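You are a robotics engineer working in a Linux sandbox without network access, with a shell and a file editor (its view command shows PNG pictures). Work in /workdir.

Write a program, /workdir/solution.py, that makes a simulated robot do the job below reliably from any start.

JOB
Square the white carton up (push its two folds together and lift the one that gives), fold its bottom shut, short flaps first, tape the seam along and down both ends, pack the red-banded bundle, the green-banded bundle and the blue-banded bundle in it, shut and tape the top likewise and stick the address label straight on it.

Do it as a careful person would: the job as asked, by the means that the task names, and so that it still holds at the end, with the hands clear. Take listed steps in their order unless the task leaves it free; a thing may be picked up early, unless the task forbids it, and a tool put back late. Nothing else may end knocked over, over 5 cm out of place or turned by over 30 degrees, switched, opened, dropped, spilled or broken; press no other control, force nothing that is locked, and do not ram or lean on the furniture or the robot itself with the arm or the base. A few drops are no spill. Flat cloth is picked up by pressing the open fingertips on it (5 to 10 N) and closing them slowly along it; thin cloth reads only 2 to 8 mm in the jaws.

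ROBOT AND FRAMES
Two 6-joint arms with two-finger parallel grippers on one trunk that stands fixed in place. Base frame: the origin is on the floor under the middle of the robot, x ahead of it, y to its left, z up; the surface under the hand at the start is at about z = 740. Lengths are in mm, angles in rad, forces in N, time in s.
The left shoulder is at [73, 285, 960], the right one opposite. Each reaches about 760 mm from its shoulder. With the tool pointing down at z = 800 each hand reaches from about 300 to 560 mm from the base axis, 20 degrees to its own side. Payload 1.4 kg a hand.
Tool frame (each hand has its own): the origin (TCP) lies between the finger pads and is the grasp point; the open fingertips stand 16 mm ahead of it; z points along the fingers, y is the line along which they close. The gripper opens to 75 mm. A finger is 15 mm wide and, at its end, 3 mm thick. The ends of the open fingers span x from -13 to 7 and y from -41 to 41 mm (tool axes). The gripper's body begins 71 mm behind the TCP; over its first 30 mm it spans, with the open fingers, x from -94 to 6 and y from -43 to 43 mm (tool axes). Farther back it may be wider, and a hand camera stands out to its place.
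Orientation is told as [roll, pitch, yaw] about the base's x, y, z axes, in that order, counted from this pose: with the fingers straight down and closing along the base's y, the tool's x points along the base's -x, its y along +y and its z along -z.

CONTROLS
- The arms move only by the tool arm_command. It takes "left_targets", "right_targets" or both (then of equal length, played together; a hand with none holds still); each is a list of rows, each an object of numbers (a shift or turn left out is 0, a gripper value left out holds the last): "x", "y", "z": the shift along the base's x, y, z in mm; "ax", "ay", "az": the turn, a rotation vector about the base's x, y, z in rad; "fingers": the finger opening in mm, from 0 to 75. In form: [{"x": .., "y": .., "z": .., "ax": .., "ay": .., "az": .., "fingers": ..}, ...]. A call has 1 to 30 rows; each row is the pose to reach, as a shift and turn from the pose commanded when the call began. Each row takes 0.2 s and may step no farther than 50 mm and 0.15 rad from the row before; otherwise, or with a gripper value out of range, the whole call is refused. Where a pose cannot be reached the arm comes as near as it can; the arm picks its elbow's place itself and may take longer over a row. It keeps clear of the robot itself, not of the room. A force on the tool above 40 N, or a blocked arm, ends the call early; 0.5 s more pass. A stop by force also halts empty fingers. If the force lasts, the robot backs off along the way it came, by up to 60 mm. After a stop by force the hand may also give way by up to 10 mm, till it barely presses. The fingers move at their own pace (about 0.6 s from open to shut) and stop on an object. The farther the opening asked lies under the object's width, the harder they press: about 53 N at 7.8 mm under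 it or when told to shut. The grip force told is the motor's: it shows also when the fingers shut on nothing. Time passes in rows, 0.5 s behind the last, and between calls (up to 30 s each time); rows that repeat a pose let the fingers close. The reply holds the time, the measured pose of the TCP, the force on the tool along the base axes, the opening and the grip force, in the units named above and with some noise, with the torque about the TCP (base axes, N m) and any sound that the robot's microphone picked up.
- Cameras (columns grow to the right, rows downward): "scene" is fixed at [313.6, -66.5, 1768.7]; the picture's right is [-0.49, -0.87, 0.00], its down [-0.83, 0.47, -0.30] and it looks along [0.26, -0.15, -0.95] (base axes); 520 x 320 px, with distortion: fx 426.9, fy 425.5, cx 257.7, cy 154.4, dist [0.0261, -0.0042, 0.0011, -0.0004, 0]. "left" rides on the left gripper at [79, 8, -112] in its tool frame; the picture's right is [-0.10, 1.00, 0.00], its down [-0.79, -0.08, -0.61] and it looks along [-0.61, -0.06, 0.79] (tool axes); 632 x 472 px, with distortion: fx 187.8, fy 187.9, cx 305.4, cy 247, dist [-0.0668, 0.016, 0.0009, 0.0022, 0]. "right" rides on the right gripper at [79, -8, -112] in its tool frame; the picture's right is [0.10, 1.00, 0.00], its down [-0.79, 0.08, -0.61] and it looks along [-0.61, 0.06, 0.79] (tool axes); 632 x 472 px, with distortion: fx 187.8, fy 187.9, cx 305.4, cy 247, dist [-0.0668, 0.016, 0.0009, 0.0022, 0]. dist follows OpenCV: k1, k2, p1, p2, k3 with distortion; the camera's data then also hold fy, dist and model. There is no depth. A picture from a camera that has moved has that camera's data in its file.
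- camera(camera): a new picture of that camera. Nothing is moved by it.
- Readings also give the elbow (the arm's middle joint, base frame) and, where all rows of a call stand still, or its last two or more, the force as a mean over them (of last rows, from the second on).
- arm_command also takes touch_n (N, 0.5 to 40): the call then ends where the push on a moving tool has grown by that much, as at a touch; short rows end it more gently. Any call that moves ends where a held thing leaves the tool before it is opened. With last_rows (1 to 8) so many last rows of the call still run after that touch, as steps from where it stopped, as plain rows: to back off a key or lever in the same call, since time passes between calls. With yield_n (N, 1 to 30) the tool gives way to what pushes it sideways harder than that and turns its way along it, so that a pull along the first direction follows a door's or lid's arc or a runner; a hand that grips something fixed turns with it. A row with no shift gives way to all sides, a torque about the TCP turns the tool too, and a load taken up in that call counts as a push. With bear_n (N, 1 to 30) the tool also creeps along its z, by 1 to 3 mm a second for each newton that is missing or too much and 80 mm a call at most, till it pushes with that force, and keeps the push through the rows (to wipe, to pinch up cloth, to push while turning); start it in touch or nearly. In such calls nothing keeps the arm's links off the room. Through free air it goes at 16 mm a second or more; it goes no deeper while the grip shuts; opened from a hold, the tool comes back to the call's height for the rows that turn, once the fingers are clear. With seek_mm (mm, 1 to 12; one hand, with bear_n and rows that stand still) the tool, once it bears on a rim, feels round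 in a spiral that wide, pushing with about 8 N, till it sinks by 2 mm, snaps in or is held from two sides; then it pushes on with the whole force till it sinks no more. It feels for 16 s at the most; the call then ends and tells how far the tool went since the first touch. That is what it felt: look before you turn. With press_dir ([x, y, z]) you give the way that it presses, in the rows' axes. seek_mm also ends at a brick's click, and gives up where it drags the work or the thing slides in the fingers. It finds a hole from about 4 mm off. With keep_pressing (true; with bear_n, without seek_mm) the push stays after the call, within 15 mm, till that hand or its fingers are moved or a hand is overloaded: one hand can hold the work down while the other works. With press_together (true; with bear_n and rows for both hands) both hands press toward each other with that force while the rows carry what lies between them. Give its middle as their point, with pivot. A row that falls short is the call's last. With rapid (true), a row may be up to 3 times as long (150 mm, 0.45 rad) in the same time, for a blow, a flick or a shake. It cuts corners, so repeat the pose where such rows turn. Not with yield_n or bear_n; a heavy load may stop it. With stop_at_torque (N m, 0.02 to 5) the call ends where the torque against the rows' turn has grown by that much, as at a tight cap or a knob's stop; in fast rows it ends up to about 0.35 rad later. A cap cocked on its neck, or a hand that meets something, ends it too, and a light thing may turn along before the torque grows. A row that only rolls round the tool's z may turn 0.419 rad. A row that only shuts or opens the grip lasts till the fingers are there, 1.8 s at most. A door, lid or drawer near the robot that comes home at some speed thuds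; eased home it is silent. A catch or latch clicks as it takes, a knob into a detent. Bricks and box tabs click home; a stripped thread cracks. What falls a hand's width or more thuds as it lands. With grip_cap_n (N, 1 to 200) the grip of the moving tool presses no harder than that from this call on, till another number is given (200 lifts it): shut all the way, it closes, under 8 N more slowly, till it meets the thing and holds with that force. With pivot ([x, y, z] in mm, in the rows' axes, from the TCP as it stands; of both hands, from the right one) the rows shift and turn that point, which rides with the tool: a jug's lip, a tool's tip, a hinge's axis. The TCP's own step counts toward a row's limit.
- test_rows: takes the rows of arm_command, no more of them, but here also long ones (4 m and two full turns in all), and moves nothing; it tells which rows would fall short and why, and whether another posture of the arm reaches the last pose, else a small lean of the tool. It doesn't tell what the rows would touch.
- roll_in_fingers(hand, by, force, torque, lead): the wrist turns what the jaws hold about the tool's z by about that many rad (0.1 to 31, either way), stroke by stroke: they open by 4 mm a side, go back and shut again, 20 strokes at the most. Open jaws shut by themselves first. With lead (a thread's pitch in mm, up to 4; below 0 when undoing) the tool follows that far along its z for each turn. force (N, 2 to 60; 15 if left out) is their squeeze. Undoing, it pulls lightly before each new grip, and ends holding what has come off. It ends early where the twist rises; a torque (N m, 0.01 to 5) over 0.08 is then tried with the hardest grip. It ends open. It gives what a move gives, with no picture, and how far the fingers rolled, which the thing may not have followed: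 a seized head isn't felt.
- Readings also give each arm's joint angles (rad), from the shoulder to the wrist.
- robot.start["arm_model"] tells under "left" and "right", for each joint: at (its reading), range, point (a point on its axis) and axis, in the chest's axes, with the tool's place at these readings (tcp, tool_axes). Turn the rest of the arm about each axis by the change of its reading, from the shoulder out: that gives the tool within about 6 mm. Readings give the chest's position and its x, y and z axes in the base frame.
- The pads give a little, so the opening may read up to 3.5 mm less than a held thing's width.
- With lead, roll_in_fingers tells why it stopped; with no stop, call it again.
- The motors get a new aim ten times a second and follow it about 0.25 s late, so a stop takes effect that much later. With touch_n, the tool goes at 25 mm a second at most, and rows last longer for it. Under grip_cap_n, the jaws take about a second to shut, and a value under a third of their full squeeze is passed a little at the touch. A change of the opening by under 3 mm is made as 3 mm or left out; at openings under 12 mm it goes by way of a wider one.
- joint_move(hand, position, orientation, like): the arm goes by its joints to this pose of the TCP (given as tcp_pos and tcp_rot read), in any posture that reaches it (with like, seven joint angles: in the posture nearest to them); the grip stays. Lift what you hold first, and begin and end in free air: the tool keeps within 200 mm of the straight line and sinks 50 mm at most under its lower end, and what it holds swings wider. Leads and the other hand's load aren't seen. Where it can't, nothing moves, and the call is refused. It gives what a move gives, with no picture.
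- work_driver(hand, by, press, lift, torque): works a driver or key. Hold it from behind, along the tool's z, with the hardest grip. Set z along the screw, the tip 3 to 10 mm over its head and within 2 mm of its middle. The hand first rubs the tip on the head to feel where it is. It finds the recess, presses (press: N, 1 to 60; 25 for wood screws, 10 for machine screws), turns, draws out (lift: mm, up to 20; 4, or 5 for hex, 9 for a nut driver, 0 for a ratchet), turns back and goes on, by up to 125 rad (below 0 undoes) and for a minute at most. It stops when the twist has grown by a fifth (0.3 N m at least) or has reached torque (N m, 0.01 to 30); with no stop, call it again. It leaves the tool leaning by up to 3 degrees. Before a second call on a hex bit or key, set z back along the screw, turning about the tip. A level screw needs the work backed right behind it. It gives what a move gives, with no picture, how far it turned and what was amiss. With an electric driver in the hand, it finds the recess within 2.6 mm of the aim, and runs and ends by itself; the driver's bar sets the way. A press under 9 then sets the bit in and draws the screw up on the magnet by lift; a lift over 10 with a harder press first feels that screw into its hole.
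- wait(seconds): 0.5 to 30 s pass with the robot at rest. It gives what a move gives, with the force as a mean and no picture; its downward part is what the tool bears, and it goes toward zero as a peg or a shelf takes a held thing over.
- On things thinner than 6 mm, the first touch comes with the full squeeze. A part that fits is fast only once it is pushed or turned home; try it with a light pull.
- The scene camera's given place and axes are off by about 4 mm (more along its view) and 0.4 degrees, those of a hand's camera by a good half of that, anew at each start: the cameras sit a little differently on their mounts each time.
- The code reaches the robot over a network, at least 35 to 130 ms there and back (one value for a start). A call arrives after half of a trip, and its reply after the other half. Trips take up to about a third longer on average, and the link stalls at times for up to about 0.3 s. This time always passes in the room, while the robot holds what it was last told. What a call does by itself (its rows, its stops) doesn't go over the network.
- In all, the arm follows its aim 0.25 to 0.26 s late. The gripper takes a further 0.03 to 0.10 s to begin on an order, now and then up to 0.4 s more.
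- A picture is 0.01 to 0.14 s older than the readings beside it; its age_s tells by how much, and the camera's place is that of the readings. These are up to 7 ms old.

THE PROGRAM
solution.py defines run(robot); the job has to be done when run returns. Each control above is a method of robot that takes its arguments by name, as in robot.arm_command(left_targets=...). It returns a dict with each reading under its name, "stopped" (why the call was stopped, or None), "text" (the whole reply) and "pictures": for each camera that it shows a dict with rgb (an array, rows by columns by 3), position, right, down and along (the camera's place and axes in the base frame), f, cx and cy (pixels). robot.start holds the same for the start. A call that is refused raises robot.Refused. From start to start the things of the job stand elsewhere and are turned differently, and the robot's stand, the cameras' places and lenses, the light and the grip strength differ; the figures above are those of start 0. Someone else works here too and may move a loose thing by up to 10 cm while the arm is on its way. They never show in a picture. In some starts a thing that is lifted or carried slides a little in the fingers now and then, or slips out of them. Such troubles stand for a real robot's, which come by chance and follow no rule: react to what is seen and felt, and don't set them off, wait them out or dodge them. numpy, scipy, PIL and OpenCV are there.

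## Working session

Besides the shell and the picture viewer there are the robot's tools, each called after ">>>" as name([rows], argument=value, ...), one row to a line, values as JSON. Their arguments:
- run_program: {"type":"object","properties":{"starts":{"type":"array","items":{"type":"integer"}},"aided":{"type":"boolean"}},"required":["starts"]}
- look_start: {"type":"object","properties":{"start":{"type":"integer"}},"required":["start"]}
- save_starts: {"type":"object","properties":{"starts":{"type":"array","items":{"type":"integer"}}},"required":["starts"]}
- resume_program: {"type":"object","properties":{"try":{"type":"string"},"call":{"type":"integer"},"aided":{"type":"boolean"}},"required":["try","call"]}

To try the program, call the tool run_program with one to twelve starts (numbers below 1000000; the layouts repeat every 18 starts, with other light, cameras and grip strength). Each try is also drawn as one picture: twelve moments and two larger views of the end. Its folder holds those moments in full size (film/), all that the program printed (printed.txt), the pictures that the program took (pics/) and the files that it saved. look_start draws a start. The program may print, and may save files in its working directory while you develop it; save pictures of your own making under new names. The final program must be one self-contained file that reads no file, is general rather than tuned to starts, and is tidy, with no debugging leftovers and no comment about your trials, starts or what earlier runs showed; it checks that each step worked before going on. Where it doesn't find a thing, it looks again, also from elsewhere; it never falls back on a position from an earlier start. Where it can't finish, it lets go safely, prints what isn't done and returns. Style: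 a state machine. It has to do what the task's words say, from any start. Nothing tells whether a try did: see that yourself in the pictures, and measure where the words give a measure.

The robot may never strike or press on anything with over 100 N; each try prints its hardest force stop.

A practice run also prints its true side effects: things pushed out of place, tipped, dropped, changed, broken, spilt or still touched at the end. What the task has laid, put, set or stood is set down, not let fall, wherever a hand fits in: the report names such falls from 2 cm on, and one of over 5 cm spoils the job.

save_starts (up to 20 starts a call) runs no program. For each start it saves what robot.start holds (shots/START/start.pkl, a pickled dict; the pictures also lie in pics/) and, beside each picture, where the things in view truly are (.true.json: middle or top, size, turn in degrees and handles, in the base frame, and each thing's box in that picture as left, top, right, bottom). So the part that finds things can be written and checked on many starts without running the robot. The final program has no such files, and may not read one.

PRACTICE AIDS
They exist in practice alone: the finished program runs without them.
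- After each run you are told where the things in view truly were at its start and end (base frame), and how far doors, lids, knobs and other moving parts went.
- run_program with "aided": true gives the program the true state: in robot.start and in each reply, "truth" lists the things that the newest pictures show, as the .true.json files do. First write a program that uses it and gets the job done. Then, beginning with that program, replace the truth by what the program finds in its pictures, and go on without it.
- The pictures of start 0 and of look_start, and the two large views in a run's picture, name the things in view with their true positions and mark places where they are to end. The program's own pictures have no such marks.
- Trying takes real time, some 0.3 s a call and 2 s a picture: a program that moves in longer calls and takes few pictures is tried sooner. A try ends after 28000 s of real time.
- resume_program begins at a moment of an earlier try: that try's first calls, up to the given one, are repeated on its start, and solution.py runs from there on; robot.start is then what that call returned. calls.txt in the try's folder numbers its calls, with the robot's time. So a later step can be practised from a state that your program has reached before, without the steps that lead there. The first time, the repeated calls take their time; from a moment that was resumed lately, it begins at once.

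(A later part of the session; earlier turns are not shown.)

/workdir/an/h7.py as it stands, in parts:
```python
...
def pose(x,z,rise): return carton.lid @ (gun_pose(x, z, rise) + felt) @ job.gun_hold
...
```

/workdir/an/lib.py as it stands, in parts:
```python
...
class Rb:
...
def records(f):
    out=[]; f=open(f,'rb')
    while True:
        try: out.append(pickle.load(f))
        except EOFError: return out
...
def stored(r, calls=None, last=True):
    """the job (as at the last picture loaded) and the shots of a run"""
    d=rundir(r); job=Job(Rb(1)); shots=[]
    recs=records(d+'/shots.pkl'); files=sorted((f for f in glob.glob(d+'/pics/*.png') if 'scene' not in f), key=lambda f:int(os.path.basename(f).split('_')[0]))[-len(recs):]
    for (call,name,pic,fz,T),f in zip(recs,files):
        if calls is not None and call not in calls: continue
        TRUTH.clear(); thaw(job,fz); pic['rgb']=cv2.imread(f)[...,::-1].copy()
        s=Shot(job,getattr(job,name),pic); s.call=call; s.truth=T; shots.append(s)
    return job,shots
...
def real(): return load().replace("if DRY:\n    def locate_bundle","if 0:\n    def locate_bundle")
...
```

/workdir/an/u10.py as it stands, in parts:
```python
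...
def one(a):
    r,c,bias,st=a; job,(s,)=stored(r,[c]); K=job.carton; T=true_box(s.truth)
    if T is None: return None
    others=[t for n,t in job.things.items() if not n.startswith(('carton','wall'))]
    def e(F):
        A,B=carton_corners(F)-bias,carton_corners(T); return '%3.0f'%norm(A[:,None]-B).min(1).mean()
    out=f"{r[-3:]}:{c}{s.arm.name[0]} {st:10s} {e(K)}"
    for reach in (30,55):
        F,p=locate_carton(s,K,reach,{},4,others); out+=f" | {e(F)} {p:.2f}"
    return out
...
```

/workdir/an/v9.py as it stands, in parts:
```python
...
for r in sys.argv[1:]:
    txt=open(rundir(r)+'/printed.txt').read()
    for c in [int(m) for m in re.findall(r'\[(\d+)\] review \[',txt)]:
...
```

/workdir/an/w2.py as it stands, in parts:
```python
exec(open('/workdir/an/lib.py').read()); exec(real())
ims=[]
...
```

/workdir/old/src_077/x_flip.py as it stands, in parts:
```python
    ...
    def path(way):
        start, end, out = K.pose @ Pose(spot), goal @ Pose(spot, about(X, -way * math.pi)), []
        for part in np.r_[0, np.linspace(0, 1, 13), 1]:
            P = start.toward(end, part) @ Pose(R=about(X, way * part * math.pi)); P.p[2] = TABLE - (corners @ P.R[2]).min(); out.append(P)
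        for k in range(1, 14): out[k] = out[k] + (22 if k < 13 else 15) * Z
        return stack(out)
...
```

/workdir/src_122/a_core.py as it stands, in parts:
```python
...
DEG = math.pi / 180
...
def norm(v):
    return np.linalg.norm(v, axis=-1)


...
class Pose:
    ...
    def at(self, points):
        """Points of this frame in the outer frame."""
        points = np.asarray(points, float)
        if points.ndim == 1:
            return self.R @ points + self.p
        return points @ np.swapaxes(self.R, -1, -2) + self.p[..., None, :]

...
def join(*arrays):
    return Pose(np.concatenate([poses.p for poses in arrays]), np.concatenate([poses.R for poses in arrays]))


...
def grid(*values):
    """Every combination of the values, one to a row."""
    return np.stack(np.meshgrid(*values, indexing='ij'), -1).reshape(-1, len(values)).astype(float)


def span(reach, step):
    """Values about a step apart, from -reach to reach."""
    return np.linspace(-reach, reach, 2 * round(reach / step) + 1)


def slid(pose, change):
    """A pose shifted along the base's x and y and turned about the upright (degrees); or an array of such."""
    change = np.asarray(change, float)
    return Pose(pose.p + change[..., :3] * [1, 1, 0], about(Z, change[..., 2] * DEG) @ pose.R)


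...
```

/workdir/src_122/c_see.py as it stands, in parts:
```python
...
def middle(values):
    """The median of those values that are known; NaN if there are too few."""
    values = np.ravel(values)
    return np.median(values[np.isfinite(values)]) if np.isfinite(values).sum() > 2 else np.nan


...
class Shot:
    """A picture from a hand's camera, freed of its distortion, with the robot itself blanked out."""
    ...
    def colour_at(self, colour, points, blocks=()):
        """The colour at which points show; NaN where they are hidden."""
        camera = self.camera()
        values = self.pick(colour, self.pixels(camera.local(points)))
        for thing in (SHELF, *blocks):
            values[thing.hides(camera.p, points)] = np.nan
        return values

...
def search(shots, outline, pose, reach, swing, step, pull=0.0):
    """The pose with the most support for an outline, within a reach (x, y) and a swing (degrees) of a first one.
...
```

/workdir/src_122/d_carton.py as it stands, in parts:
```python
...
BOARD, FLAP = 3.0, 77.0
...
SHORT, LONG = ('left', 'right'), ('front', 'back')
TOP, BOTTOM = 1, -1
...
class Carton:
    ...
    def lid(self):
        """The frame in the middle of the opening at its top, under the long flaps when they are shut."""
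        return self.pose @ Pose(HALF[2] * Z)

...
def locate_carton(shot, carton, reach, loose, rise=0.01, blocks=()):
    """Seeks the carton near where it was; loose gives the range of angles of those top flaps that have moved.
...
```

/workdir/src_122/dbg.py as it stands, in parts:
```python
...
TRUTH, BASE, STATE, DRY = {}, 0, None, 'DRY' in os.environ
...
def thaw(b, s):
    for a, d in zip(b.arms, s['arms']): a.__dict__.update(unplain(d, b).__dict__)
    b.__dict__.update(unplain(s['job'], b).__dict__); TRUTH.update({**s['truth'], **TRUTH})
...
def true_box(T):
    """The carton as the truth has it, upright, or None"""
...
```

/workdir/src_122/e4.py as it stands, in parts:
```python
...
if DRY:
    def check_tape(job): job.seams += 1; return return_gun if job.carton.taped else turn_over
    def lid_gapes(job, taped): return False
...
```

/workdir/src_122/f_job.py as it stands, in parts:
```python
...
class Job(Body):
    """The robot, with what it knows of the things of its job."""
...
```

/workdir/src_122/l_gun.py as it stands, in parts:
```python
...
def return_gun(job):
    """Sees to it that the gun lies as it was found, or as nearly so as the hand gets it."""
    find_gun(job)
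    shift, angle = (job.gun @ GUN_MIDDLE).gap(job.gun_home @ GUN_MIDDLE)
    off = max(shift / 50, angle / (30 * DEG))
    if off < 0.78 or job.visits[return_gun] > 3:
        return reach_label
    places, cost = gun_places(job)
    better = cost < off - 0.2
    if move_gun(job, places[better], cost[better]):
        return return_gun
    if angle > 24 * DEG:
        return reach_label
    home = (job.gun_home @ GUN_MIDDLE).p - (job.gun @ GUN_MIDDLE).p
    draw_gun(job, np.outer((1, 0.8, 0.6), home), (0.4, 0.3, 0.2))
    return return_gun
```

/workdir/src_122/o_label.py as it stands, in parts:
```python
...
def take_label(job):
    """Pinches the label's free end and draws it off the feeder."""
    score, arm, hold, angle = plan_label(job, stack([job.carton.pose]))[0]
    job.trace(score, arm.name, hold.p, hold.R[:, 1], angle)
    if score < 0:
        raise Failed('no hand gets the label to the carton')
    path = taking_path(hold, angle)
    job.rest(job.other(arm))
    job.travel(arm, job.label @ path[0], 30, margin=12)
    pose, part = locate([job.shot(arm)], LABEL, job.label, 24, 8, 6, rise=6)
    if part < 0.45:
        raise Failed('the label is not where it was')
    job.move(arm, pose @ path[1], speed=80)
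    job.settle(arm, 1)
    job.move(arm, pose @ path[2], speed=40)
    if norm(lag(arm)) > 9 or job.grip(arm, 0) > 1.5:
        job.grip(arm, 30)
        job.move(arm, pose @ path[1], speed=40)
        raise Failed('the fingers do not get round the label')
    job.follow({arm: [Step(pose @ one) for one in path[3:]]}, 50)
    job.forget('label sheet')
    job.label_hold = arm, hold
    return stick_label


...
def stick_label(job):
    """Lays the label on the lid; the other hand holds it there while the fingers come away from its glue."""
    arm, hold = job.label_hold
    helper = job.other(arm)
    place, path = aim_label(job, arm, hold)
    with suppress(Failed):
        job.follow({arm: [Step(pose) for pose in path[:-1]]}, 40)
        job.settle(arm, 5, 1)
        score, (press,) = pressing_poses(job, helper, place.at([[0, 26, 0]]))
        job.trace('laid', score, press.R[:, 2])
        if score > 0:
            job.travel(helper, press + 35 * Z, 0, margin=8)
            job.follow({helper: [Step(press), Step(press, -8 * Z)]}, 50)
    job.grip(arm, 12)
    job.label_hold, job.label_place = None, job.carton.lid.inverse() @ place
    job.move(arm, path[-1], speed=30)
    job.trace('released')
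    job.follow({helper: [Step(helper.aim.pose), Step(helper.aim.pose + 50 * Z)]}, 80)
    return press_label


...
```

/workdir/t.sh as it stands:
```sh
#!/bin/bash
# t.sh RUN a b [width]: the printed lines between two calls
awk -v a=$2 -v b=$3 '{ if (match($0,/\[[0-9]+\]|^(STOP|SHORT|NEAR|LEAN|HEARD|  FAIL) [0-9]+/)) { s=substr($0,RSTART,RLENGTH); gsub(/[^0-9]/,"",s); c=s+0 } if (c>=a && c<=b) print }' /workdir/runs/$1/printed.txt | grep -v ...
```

```bash
cd /workdir; cat > an/w3.py <<'EOF'
exec(open('/workdir/an/lib.py').read()); exec(real())
import re
mode=sys.argv[1]
for d in sorted(sum((glob.glob(f'/workdir/runs/{r}_*') for r in sys.argv[2:]),[])):
    lines=open(d+'/printed.txt').read().split('\n'); calls={}; state=None
    for l in lines:
        m=re.match(r'\[\d+\] -> (\w+)',l)
        if m: state=m[1]
        if 'hold (' in l and state=='pack': state='held'
        m=re.match(r'\s+sight_carton (\d+)',l)
        if m:
            calls[int(m[1])]=state
            if state=='held': state='pack'
    want=[c for c,s in calls.items() if (s=='held' if mode=='pack' else s in('reach_label','stick_label','press_label','check_tape'))]
    recs={r[0]:r for r in records(d+'/shots.pkl')}; files=sorted((f for f in glob.glob(d+'/pics/*.png') if 'scene' not in f), key=lambda f:int(os.path.basename(f).split('_')[0]))[-len(recs):]
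    files=dict(zip(recs,files)); job=Job(Rb(1)); out=[]
    for c in want:
        call,name,pic,fz,T=recs[c]; TRUTH.clear(); thaw(job,fz); pic['rgb']=cv2.imread(files[c])[...,::-1].copy(); s=Shot(job,getattr(job,name),pic)
        K=job.carton; TB=true_box(T)
        others=[thing for name, thing in job.things.items() if not name.startswith(('carton', 'wall'))]
        if mode=='pack':
            r=[locate_carton(s,K,reach,{},4,others) for reach in (9,30)]
            e=lambda F: '%.0f,%.0f'%tuple((F.pose.p-TB.pose.p)[:2]) if TB else '?'
            out.append(f"{c}: "+' '.join(f'{e(F)} {p:.2f}' for F,p in r)+' |')
        elif min(K.angles[x,TOP] for x in LONG)>85*DEG:
            F,p=locate_carton(s,K,30,{},4,others)
            h=[middle(s.colour_at(whiteness,F.lid.at(grid(span(90,15),[y],[BOARD])),others)) for y in (-52,52)]
            bad=TB and norm((F.pose.p-TB.pose.p)[:2])>30
            out.append(f"{'BAD' if bad else ''}{p:.2f}/{min(h)/max(h) if np.isfinite(h).all() else 9:.2f}")
    print(d[-12:],*out,flush=True)
EOF
(timeout 280 python3 an/w3.py pack 122 121 > /tmp/p.txt 2>&1 &) ; timeout 280 python3 an/w3.py lid 122; cat /tmp/p.txt
```

```text
122_start180 0.58/0.95 0.64/0.94 0.76/0.95 0.75/0.98 0.67/0.93 0.83/0.94 0.75/0.98 0.76/0.96 0.91/0.90 0.91/0.92 0.71/0.91 0.64/0.96
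122_start182 0.54/0.98 0.69/0.98 0.77/0.91 0.78/0.93 0.71/0.93 0.79/0.94 0.66/0.89 0.83/0.98 0.73/0.98
122_start183 0.75/0.98 0.71/0.97 0.70/0.86 0.76/1.00 0.84/1.00 0.79/0.99 0.76/0.96 0.74/0.99 0.74/0.75 0.74/0.76 0.81/0.97 0.86/0.98
122_start184 0.82/0.96 0.77/1.00 0.75/0.97 0.78/0.99 0.80/1.00 0.73/0.97 0.67/0.99 0.69/1.00 0.80/0.98 0.78/0.89 0.77/0.92 0.57/0.94
122_start186 0.76/0.99 0.43/1.00 0.59/0.94 0.62/0.95 0.64/0.98 0.69/0.96 0.57/0.95 0.88/0.96 0.88/0.98
122_start187 0.85/0.95 0.79/1.00 0.76/0.93 0.67/0.92 0.82/0.95 0.72/0.93 0.78/0.91 0.74/0.99 0.80/0.74 0.78/0.71 0.85/0.98 0.77/0.97
122_start188 0.73/1.00 0.58/0.99
122_start191 0.80/0.98 0.75/0.97 0.78/0.89 0.76/0.96 0.77/0.98 0.78/0.96 0.75/0.99 0.73/0.95 0.76/0.92 0.76/0.95 0.76/0.99 0.74/0.99
122_start192 0.84/0.99 0.77/0.99 0.00/0.94 0.67/0.94 0.84/0.96 0.75/0.93 BAD0.04/0.59 BAD0.16/0.94 BAD0.39/0.40 BAD0.39/0.38 BAD0.35/0.35 BAD0.41/0.38 BAD0.49/0.97 BAD0.42/0.97 BAD0.45/0.90 BAD0.40/0.96 BAD0.25/0.87 BAD0.00/0.96 BAD0.40/0.37 BAD0.44/0.95 BAD0.36/0.38 BAD0.00/0.40 BAD0.26/0.38 BAD0.35/0.37 BAD0.50/0.40 BAD0.27/0.37 BAD0.41/0.39 BAD0.35/0.37 BAD0.41/0.40 BAD0.45/0.38 BAD0.39/0.40 BAD0.34/0.38 BAD0.40/0.39 BAD0.38/0.38 BAD0.39/0.39 BAD0.37/0.39 BAD0.31/0.42 BAD0.00/0.39
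122_start193 0.77/0.98 0.78/0.95 0.73/0.94 0.65/0.99 0.78/0.94 0.59/0.96 0.66/0.89 0.84/0.94 0.94/0.93
122_start194 0.64/0.95 0.59/1.00 0.61/0.91 0.71/0.96 0.64/0.91 0.66/0.96 0.78/0.98 0.79/0.90 0.78/0.94 0.84/1.00
122_start197 0.84/1.00 0.79/0.97 0.72/0.96 0.73/0.96 0.75/0.91 0.75/0.92 0.73/0.98 0.63/0.99 0.83/0.96 0.69/0.83 0.75/0.95
121_start163 389: 1,0 0.57 1,12 0.47 | 410: 1,0 0.68 0,0 0.66 | 431: 1,1 0.57 1,1 0.57 |
121_start164
121_start165 442: -14,-4 0.60 -14,-6 0.47 | 462: -12,-6 0.73 -12,-6 0.71 | 482: -12,-7 0.62 -12,-7 0.61 |
121_start167 440: 6,-9 0.67 6,-9 0.68 | 463: 6,-8 0.66 7,-8 0.68 | 484: 6,-8 0.61 6,-9 0.60 |
121_start168
121_start170 521: 3,-7 0.72 4,3 0.57 | 542: 2,-7 0.72 3,-7 0.76 | 563: 1,-9 0.59 1,-9 0.60 |
121_start171 406: -9,-5 0.56 -9,-10 0.55 | 429: -8,-2 0.64 -8,-2 0.64 | 450: -6,-2 0.58 -6,-2 0.59 |
121_start172 398: -7,0 0.55 -9,6 0.14 | 419: -6,-1 0.67 7,-2 0.29 | 440: -7,-1 0.55 -7,-1 0.55 |
121_start173 490: -7,5 0.51 -5,1 0.22 | 511: -4,-3 0.77 -4,-3 0.80 | 531: -4,-3 0.62 -4,-5 0.57 |
121_start177 457: -12,-2 0.66 -10,-7 0.26 | 479: -12,-2 0.67 -12,-2 0.66 | 500: -12,-1 0.61 -12,-2 0.54 |
121_start178 482: 3,-1 0.57 2,-4 0.58 | 502: 2,-4 0.68 13,-2 0.00 | 522: 1,-5 0.52 1,-5 0.54 |
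121_start179
122_start180 443: -15,0 0.59 -15,0 0.59 | 464: -15,-2 0.80 -15,-2 0.76 | 485: -15,-3 0.60 -15,-4 0.59 |
122_start182 496: -14,-6 0.60 -16,-8 0.63 | 517: -15,-6 0.68 -15,-7 0.72 | 538: -15,-8 0.65 -15,-8 0.70 |
122_start183 381: -17,-8 0.58 -13,6 0.55 | 401: -16,-7 0.57 -16,-7 0.70 | 421: -16,-7 0.57 -17,-7 0.57 |
122_start184 417: 1,-3 0.38 4,-1 0.59 | 437: 2,-3 0.77 2,-3 0.76 | 457: 2,-6 0.66 3,9 0.60 |
122_start186 511: 2,2 0.46 2,4 0.47 | 533: 3,-4 0.65 2,-5 0.62 | 553: 2,-4 0.51 2,-4 0.50 |
122_start187 426: 0,1 0.59 -0,-1 0.55 | 447: -0,-0 0.66 -0,-0 0.69 | 469: -1,1 0.59 -1,1 0.59 |
122_start188 495: 3,-8 0.58 3,2 0.47 | 516: 2,16 0.40 1,4 0.44 |
122_start191 440: -7,-1 0.65 -11,4 0.13 | 463: -7,0 0.68 -7,0 0.70 | 484: -6,-0 0.54 -6,-0 0.55 |
122_start192 478: -3,-10 0.66 -4,3 0.55 | 499: -4,-9 0.66 -4,-9 0.64 | 520: -4,-11 0.61 -4,-11 0.59 |
122_start193 489: -16,-2 0.62 -16,-2 0.61 | 510: -15,-3 0.71 -22,-1 0.30 | 530: -15,-5 0.51 -15,-5 0.53 |
122_start194 495: 1,5 0.47 2,7 0.48 | 515: 2,1 0.69 2,1 0.69 | 535: 0,-1 0.57 0,-1 0.61 |
122_start197 488: -2,-2 0.62 -2,-2 0.63 | 510: -1,-2 0.75 -1,-2 0.79 | 531: -1,-2 0.64 -1,-2 0.65 |
```

```bash
cd /workdir; python3 - <<'EOF'
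s=open('an/w3.py').read()
s=s.replace("r=[locate_carton(s,K,reach,{},4,others) for reach in (9,30)]","r=[locate_carton(s,K,9,{},4,others)]\n            if r[0][1]<0.58: r.append(max((locate_carton(s,K.at(slid(K.pose,ch)),9,{},4,others) for ch in grid(span(15,15),span(30,15),[0])),key=lambda o:o[1]))")
open('an/w4.py','w').write(s)
EOF
(timeout 200 python3 an/w4.py pack 121 > /tmp/p.txt 2>&1 &) ; timeout 200 python3 an/w4.py pack 122; cat /tmp/p.txt; grep -n "def span" -A4 src/a_core.py;  grep -n "def slid" -A6 src/a_core.py
```

```text
122_start180 443: -15,0 0.59 | 464: -15,-2 0.80 | 485: -15,-3 0.60 |
122_start182 496: -14,-6 0.60 | 517: -15,-6 0.68 | 538: -15,-8 0.65 |
122_start183 381: -17,-8 0.58 | 401: -16,-7 0.57 -16,-7 0.57 | 421: -16,-7 0.57 -16,-7 0.57 |
122_start184 417: 1,-3 0.38 -0,-11 0.56 | 437: 2,-3 0.77 | 457: 2,-6 0.66 |
122_start186 511: 2,2 0.46 0,-14 0.48 | 533: 3,-4 0.65 | 553: 2,-4 0.51 2,-4 0.51 |
122_start187 426: 0,1 0.59 | 447: -0,-0 0.66 | 469: -1,1 0.59 |
122_start188 495: 3,-8 0.58 | 516: 2,16 0.40 1,-10 0.71 |
122_start191 440: -7,-1 0.65 | 463: -7,0 0.68 | 484: -6,-0 0.54 -6,-0 0.54 |
122_start192 478: -3,-10 0.66 | 499: -4,-9 0.66 | 520: -4,-11 0.61 |
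122_start193 489: -16,-2 0.62 | 510: -15,-3 0.71 | 530: -15,-5 0.51 -15,-5 0.51 |
122_start194 495: 1,5 0.47 -1,-10 0.63 | 515: 2,1 0.69 | 535: 0,-1 0.57 0,-1 0.57 |
122_start197 488: -2,-2 0.62 | 510: -1,-2 0.75 | 531: -1,-2 0.64 |
121_start163 389: 1,0 0.57 1,0 0.57 | 410: 1,0 0.68 | 431: 1,1 0.57 1,1 0.57 |
121_start164
121_start165 442: -14,-4 0.60 | 462: -12,-6 0.73 | 482: -12,-7 0.62 |
121_start167 440: 6,-9 0.67 | 463: 6,-8 0.66 | 484: 6,-8 0.61 |
121_start168
121_start170 521: 3,-7 0.72 | 542: 2,-7 0.72 | 563: 1,-9 0.59 |
121_start171 406: -9,-5 0.56 -9,-5 0.56 | 429: -8,-2 0.64 | 450: -6,-2 0.58 |
121_start172 398: -7,0 0.55 -10,-18 0.61 | 419: -6,-1 0.67 | 440: -7,-1 0.55 -7,-1 0.55 |
121_start173 490: -7,5 0.51 -6,-2 0.55 | 511: -4,-3 0.77 | 531: -4,-3 0.62 |
121_start177 457: -12,-2 0.66 | 479: -12,-2 0.67 | 500: -12,-1 0.61 |
121_start178 482: 3,-1 0.57 1,-13 0.59 | 502: 2,-4 0.68 | 522: 1,-5 0.52 1,-5 0.52 |
121_start179
126:def span(reach, step):
127-    """Values about a step apart, from -reach to reach."""
128-    return np.linspace(-reach, reach, 2 * round(reach / step) + 1)
129-
130-
131:def slid(pose, change):
132-    """A pose shifted along the base's x and y and turned about the upright (degrees); or an array of such."""
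133-    change = np.asarray(change, float)
134-    return Pose(pose.p + change[..., :3] * [1, 1, 0], about(Z, change[..., 2] * DEG) @ pose.R)
135-
136-
137-def flat_pose(x, y, yaw, z=TABLE):
```

```bash
cd /workdir; ./t.sh 122_start192 95 112 200 | head -20;  ./t.sh 122_start192 340 375 200 | head -30; ./t.sh 122_start187 355 375 200 | head -24
```

```text
[98] -> shelve t=0 real=400
 [98] hook 0.9 [ 0.46 0.35 -0.81] [-119.46 -19.23 0. ] 9 | [ 321. -271. 746.] yaw -121 [-0. -1. -0.] th 2 L0 R-0 F0 B0 | l1,2,3 r1,1,1
 locate 100 1.00 
STOP 105 row 25 (right hand): the arm was blocked (hand on something outside); 
 FAIL 107 Stopped a move was cut short: row 25 (right hand): the arm was blocked (hand on something outside);  at: shelve:1748 < bring_on:1734 < draw_nearer:1722 < draw_along:1505
shelve: a move was cut short: row 25 (right hand): the arm was blocked (hand on something outside); 
[110] -> shelve t=213 real=441
 [110] hook 0.9 [ 0.46 0.35 -0.81] [-119.46 -19.23 0. ] 9 | [ 321. -271. 750.] yaw -121 [-0.04 -1. 0. ] th 2 L0 R-0 F0 B0 | l0,-0,0 r0,2,0
 locate 112 0.00 
 locate 119 0.41 
 locate 119 0.86 
 locate 119 0.86 
 [349] hold (array([-79.52, -25.47, -5.2 ]), array([-0.08, 0.24, -0.67])) | [ 444. -187. 866.] yaw -91 th 88 L90 R90 F90 B90 | l-1,-2,-1 r-1,1,-4
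 [352] hold None | [ 444. -187. 866.] yaw -91 th 88 L90 R90 F90 B90 | l-1,-2,-1 r-1,-1,-6
 FAIL 352 Failed the tape gun has slid in the fingers at: take_gun:2485
take_gun: the tape gun has slid in the fingers
 [356] hold None | [ 444. -187. 865.] yaw -91 th 88 L90 R90 F90 B90 | l-0,-2,-1 r6,14,9
STOP 360 row 3 (right hand): the force on the tool passed its limit at 44 N (the readings are from after the stop); the commanded pose is now the me
 [367] hold (array([-76.41, -25.26, 25.7 ]), array([ 0.07, -0.32, -0.43])) | [ 445. -188. 868.] yaw -91 th 88 L90 R90 F90 B90 | l1,-1,-1 r1,2,2
[373] -> take_gun t=696 real=1297
 locate 375 0.84 (-3 -1 0.7) z-0
 locate 377 0.89 (-4 -3 0.5) z0
 [357] right [8 8 8 8] [0 0 0 0] | [ 455. -184. 866.] yaw -89 th 93 L90 R90 F90 B90 | l-1,0,-1 r-1,0,2
 [360] left [8 8 8 8] [0 0 0 0] | [ 455. -184. 866.] yaw -89 th 93 L90 R90 F90 B90 | l-3,-0,1 r-0,1,-1
[360] -> turn_over t=0 real=1232
 [361] roll [-0.76 -0.76 -0.02 -0.02 -0.67 -0.67 0.05 0.05 -0.22 -0.22 0.05 0.05 0.05 0.05 0.05 0.05 0.05 0.05 0.05 0.05] [ 464. -164. 793.5] [ 444. -139. 793.5] | [ 455. -184. 866.] yaw -89 th 93 L90
 FAIL 361 Failed the hands cannot turn the carton over here at: turn_over:2834 < roll_carton:2806
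turn_over: the hands cannot turn the carton over here
[363] -> review_carton t=688 real=1251
 [367] review [1.45 0.79 0.39 0.3 ] | [ 455. -184. 866.] yaw -89 th 93 L90 R90 F90 B90 | l1,-0,0 r-0,-0,-1
[367] -> turn_over t=0 real=1265
 [367] roll [-0.76 -0.76 -0.02 -0.02 -0.67 -0.67 0.11 0.11 -0.22 -0.22 0.11 0.11 0.11 0.11 0.11 0.11 0.11 0.11 0.11 0.11] [ 464. -164. 793.5] [ 444. -139. 793.5] | [ 455. -184. 866.] yaw -89 th 93 L90
LEAN 370 right up to 4 N forearm 
NEAR 370 right leaflet 0
LEAN 371 right up to 6 N forearm 
NEAR 371 right leaflet -1
 [374] 0 0 | [ 455. -184. 866.] yaw -89 th 93 L90 R90 F90 B90 | l1,-4,-1 r-2,-4,-10
 [375] 0 3 | [ 456. -183. 866.] yaw -89 th 93 L90 R90 F90 B90 | l1,-2,-0 r-1,-4,-9
```

```bash
cd /workdir; for d in runs/12[012]_*; do grep -A7 "\] slide " $d/printed.txt | grep "slide \|\] 0 8.0\|\] 3 0" | awk -v d=${d:5} '{print d, $0}' | sed 's/np.float64//; s/th 9.*B90//; s/th 8.*B90//' | cut -c1-150 | head -6; done | head -60; python3 - <<'EOF'
import glob,re
for d in sorted(glob.glob('/workdir/runs/12[012]_*')):
    state=None; last=None
    for l in open(d+'/printed.txt'):
        m=re.match(r'\[\d+\] -> (\w+)',l)
        if m: state=m[1]
        m=re.search(r'\| \[ *(-?\d+)\. +(-?\d+)\. +(\d+)\.\]',l)
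        if m and state=='pack':
            p=[int(v) for v in m.groups()]
            if last and max(abs(a-b) for a,b in zip(p,last))>4: print(d[-12:],l[:40].strip(),last,p)
            last=p
        elif state!='pack': last=None
EOF
```

```text
120_start144    [691] slide -0.16 60 (array([-120.,  -50.,  -25.]), (0.8673870343951682)) 0.7453429201330056 | [ 472. -194.  792.] yaw -93   | l1,3,-1
120_start144    [699] 0 8.0 | [ 472. -195.  792.] yaw -92   | l1,-1,1 r0,3,-3
120_start144    [702] 3 0 | [ 362. -248.  792.] yaw -116   | l-2,2,0 r1,3,-2
120_start144    [703] 3 0 | [ 362. -248.  792.] yaw -116   | l1,-3,-10 r1,2,-1
120_start148    [678] slide -0.31 50 (array([-80., -50.,   0.]), (0.8985234826296798)) 0.7891666666666668 | [ 412. -243.  792.] yaw -95   | l3,2,1 r-1
120_start148    [687] 0 8.0 | [ 411. -244.  793.] yaw -95   | l0,0,3 r1,-1,-3
120_start148    [690] 3 0 | [ 346. -296.  792.] yaw -95   | l-1,3,-1 r5,1,-7
120_start148    [691] 3 0 | [ 346. -296.  792.] yaw -95   | l0,-3,-5 r-1,-1,-1
120_start151    [700] slide -0.06 57 (array([-80., -50.,   0.]), (1.0)) 0.7891666666666668 | [ 468. -186.  792.] yaw -88   | l1,2,1 r-0,-1,-0
120_start151    [709] 0 8.0 | [ 469. -187.  793.] yaw -89   | l1,-0,3 r1,4,-0
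120_start151    [712] 3 0 | [ 402. -237.  792.] yaw -88   | l-1,3,-2 r4,1,-3
120_start151    [713] 3 0 | [ 402. -237.  792.] yaw -88   | l1,-2,-5 r2,-1,-1
120_start156    [674] slide -1.01 65 (array([-160.,  -50.,  -25.]), (0.2538612646405142)) 0.6514242678685956 | [ 455. -197.  792.] yaw -89   | l1,0,-2
120_start156    [683] 0 8.0 | [ 455. -198.  793.] yaw -90   | l0,2,2 r1,2,-2
120_start156    [686] 3 0 | [ 305. -254.  792.] yaw -114   | l-0,2,-2 r2,1,-3
120_start156    [687] 3 0 | [ 305. -254.  792.] yaw -114   | l2,-2,-7 r-2,-1,-0
120_start161    [754] slide -0.46 52 (array([-120., -100.,  -25.]), (0.8380993314629517)) 0.6445887041303243 | [ 469. -194.  792.] yaw -85   | l1,2,-1
120_start161    [762] 0 8.0 | [ 469. -195.  792.] yaw -85   | l-1,-1,2 r1,2,0
120_start161    [765] 3 0 | [ 435. -320.  792.] yaw -106   | l-2,2,1 r1,3,-1
120_start161    [766] 3 0 | [ 435. -320.  792.] yaw -106   | l0,-4,-7 r-1,2,2
120_start161    [779] slide 0.48 39 (array([-40.,  50.,   0.]), (1.0)) 0.566232447611846 | [ 435. -320.  792.] yaw -106   | l-1,1,-1 r1,-1,0
121_start170    [861] slide -0.31 29 (array([-120.,  -50.,    0.]), (0.9451820164197304)) 0.7891666666666668 | [ 417. -240.  792.] yaw -97   | l1,1,1 
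121_start170    [870] 0 8.0 | [ 417. -241.  792.] yaw -97   | l-0,-1,2 r1,0,-2
121_start170    [873] 3 0 | [ 318. -296.  792.] yaw -96   | l0,4,-1 r6,-1,-5
121_start170    [874] 3 0 | [ 318. -296.  792.] yaw -96   | l2,-1,-5 r-1,-3,-3
121_start172    [647] slide -1.34 64 (array([-160., -100.,    0.]), (1.0)) 0.7891666666666668 | [ 438. -196.  792.] yaw -90   | l2,2,-0 r-2,0,-0
121_start172    [656] 0 8.0 | [ 438. -197.  792.] yaw -91   | l-0,-2,3 r0,-2,-2
121_start172    [659] 3 0 | [ 325. -295.  792.] yaw -89   | l-3,3,-2 r2,-0,-3
121_start172    [660] 3 0 | [ 325. -295.  792.] yaw -89   | l-1,-3,-3 r0,-2,1
121_start173    [736] slide -0.19 68 (array([  0., -50.,   0.]), (1.0)) 0.7891666666666668 | [ 483. -169.  792.] yaw -87   | l2,2,1 r-1,1,-1
121_start173    [744] 0 8.0 | [ 483. -171.  792.] yaw -87   | l1,0,-1 r1,2,-3
121_start173    [747] 3 0 | [ 487. -221.  792.] yaw -88   | l1,3,0 r3,-3,-7
121_start173    [748] 3 0 | [ 487. -221.  792.] yaw -88   | l3,-1,-5 r-0,-3,-3
121_start178    [728] slide -0.08 46 (array([  0., -50., -25.]), (0.8323856436135804)) 0.6194906910084468 | [ 419. -242.  792.] yaw -92   | l1,1,-2 r-
121_start178    [737] 0 8.0 | [ 419. -242.  792.] yaw -93   | l-0,-2,-2 r0,-1,-4
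121_start178    [740] 3 0 | [ 431. -296.  792.] yaw -117   | l-2,-1,-6 r-0,-2,-5
121_start178    [741] 3 0 | [ 431. -296.  792.] yaw -117   | l3,-1,-8 r0,-2,-4
122_start180    [719] slide -0.16 63 (array([-120.,  -50.,  -25.]), (1.0)) 0.7351216903698554 | [ 466. -208.  792.] yaw -89   | l2,2,0 r-0,-1,-0
122_start180    [727] 0 8.0 | [ 466. -209.  792.] yaw -90   | l0,-1,1 r1,-0,-2
122_start180    [730] 3 0 | [ 355. -259.  792.] yaw -114   | l-3,0,1 r-0,-2,-2
122_start180    [731] 3 0 | [ 355. -259.  792.] yaw -114   | l0,-4,-7 r-2,0,-0
122_start183    [612] slide -0.27 42 (array([  0., -50.,   0.]), (1.0)) 0.7891666666666668 | [ 389. -242.  792.] yaw -105   | l1,0,-1 r0,-0,-1
122_start183    [619] 0 8.0 | [ 389. -242.  792.] yaw -105   | l0,1,1 r1,-0,0
122_start183    [622] 3 0 | [ 387. -291.  792.] yaw -105   | l-2,1,-1 r1,0,-1
122_start183    [623] 3 0 | [ 387. -291.  792.] yaw -105   | l1,-2,-8 r-2,1,1
122_start184    [648] slide -0.31 44 (array([-80., -50.,   0.]), (1.0)) 0.7891666666666668 | [ 407. -246.  792.] yaw -98   | l1,3,-1 r-0,-1,-0
122_start184    [656] 0 8.0 | [ 407. -246.  792.] yaw -98   | l0,-3,1 r0,0,-3
122_start184    [659] 3 0 | [ 337. -298.  792.] yaw -98   | l-3,-0,-3 r3,1,-5
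122_start184    [660] 3 0 | [ 337. -298.  792.] yaw -98   | l-1,-5,-8 r-2,-0,-1
122_start187    [686] slide 0.18 46 (array([-80., -50.,   0.]), (0.9843222424074021)) 0.7891666666666668 | [ 445. -187.  792.] yaw -92   | l1,2,0 r-1,
122_start187    [693] 0 8.0 | [ 446. -189.  793.] yaw -92   | l0,2,1 r0,1,-1
122_start187    [696] 3 0 | [ 373. -241.  792.] yaw -92   | l0,3,-1 r4,0,-5
122_start187    [697] 3 0 | [ 373. -241.  792.] yaw -92   | l1,-2,-6 r-1,-1,-1
122_start191    [685] slide 0.46 61 (array([-40.,   0.,   0.]), (0.9688462649415506)) 0.7891666666666668 | [ 485. -192.  792.] yaw -82   | l3,2,-0 r-1
122_start191    [695] 0 8.0 | [ 485. -192.  792.] yaw -82   | l-0,-1,6 r0,-1,-2
122_start191    [698] 3 0 | [ 484. -190.  792.] yaw -82   | l-1,0,1 r3,-2,-5
122_start191    [699] 3 0 | [ 484. -190.  792.] yaw -82   | l-1,-2,-1 r-0,-0,-2
122_start192    [722] slide -1.36 65 (array([-120.,  -50.,   25.]), (0.8942084849178003)) 0.4369829497217702 | [ 466. -189.  792.] yaw -87   | l2,1,-0
122_start192    [732] 0 8.0 | [ 466. -189.  792.] yaw -87   | l-0,3,4 r0,-2,-4
122_start192    [735] 3 0 | [ 440. -175.  792.] yaw -78   | l4,-0,5 r-3,-3,-4
122_start188 [515] hold (array([31.51, -0.01, 30.1 [410, -221, 793] [412, -242, 793]
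122_start188 [522] 3 | [ 405. -237.  793.] yaw -96 [412, -242, 793] [405, -237, 793]
```

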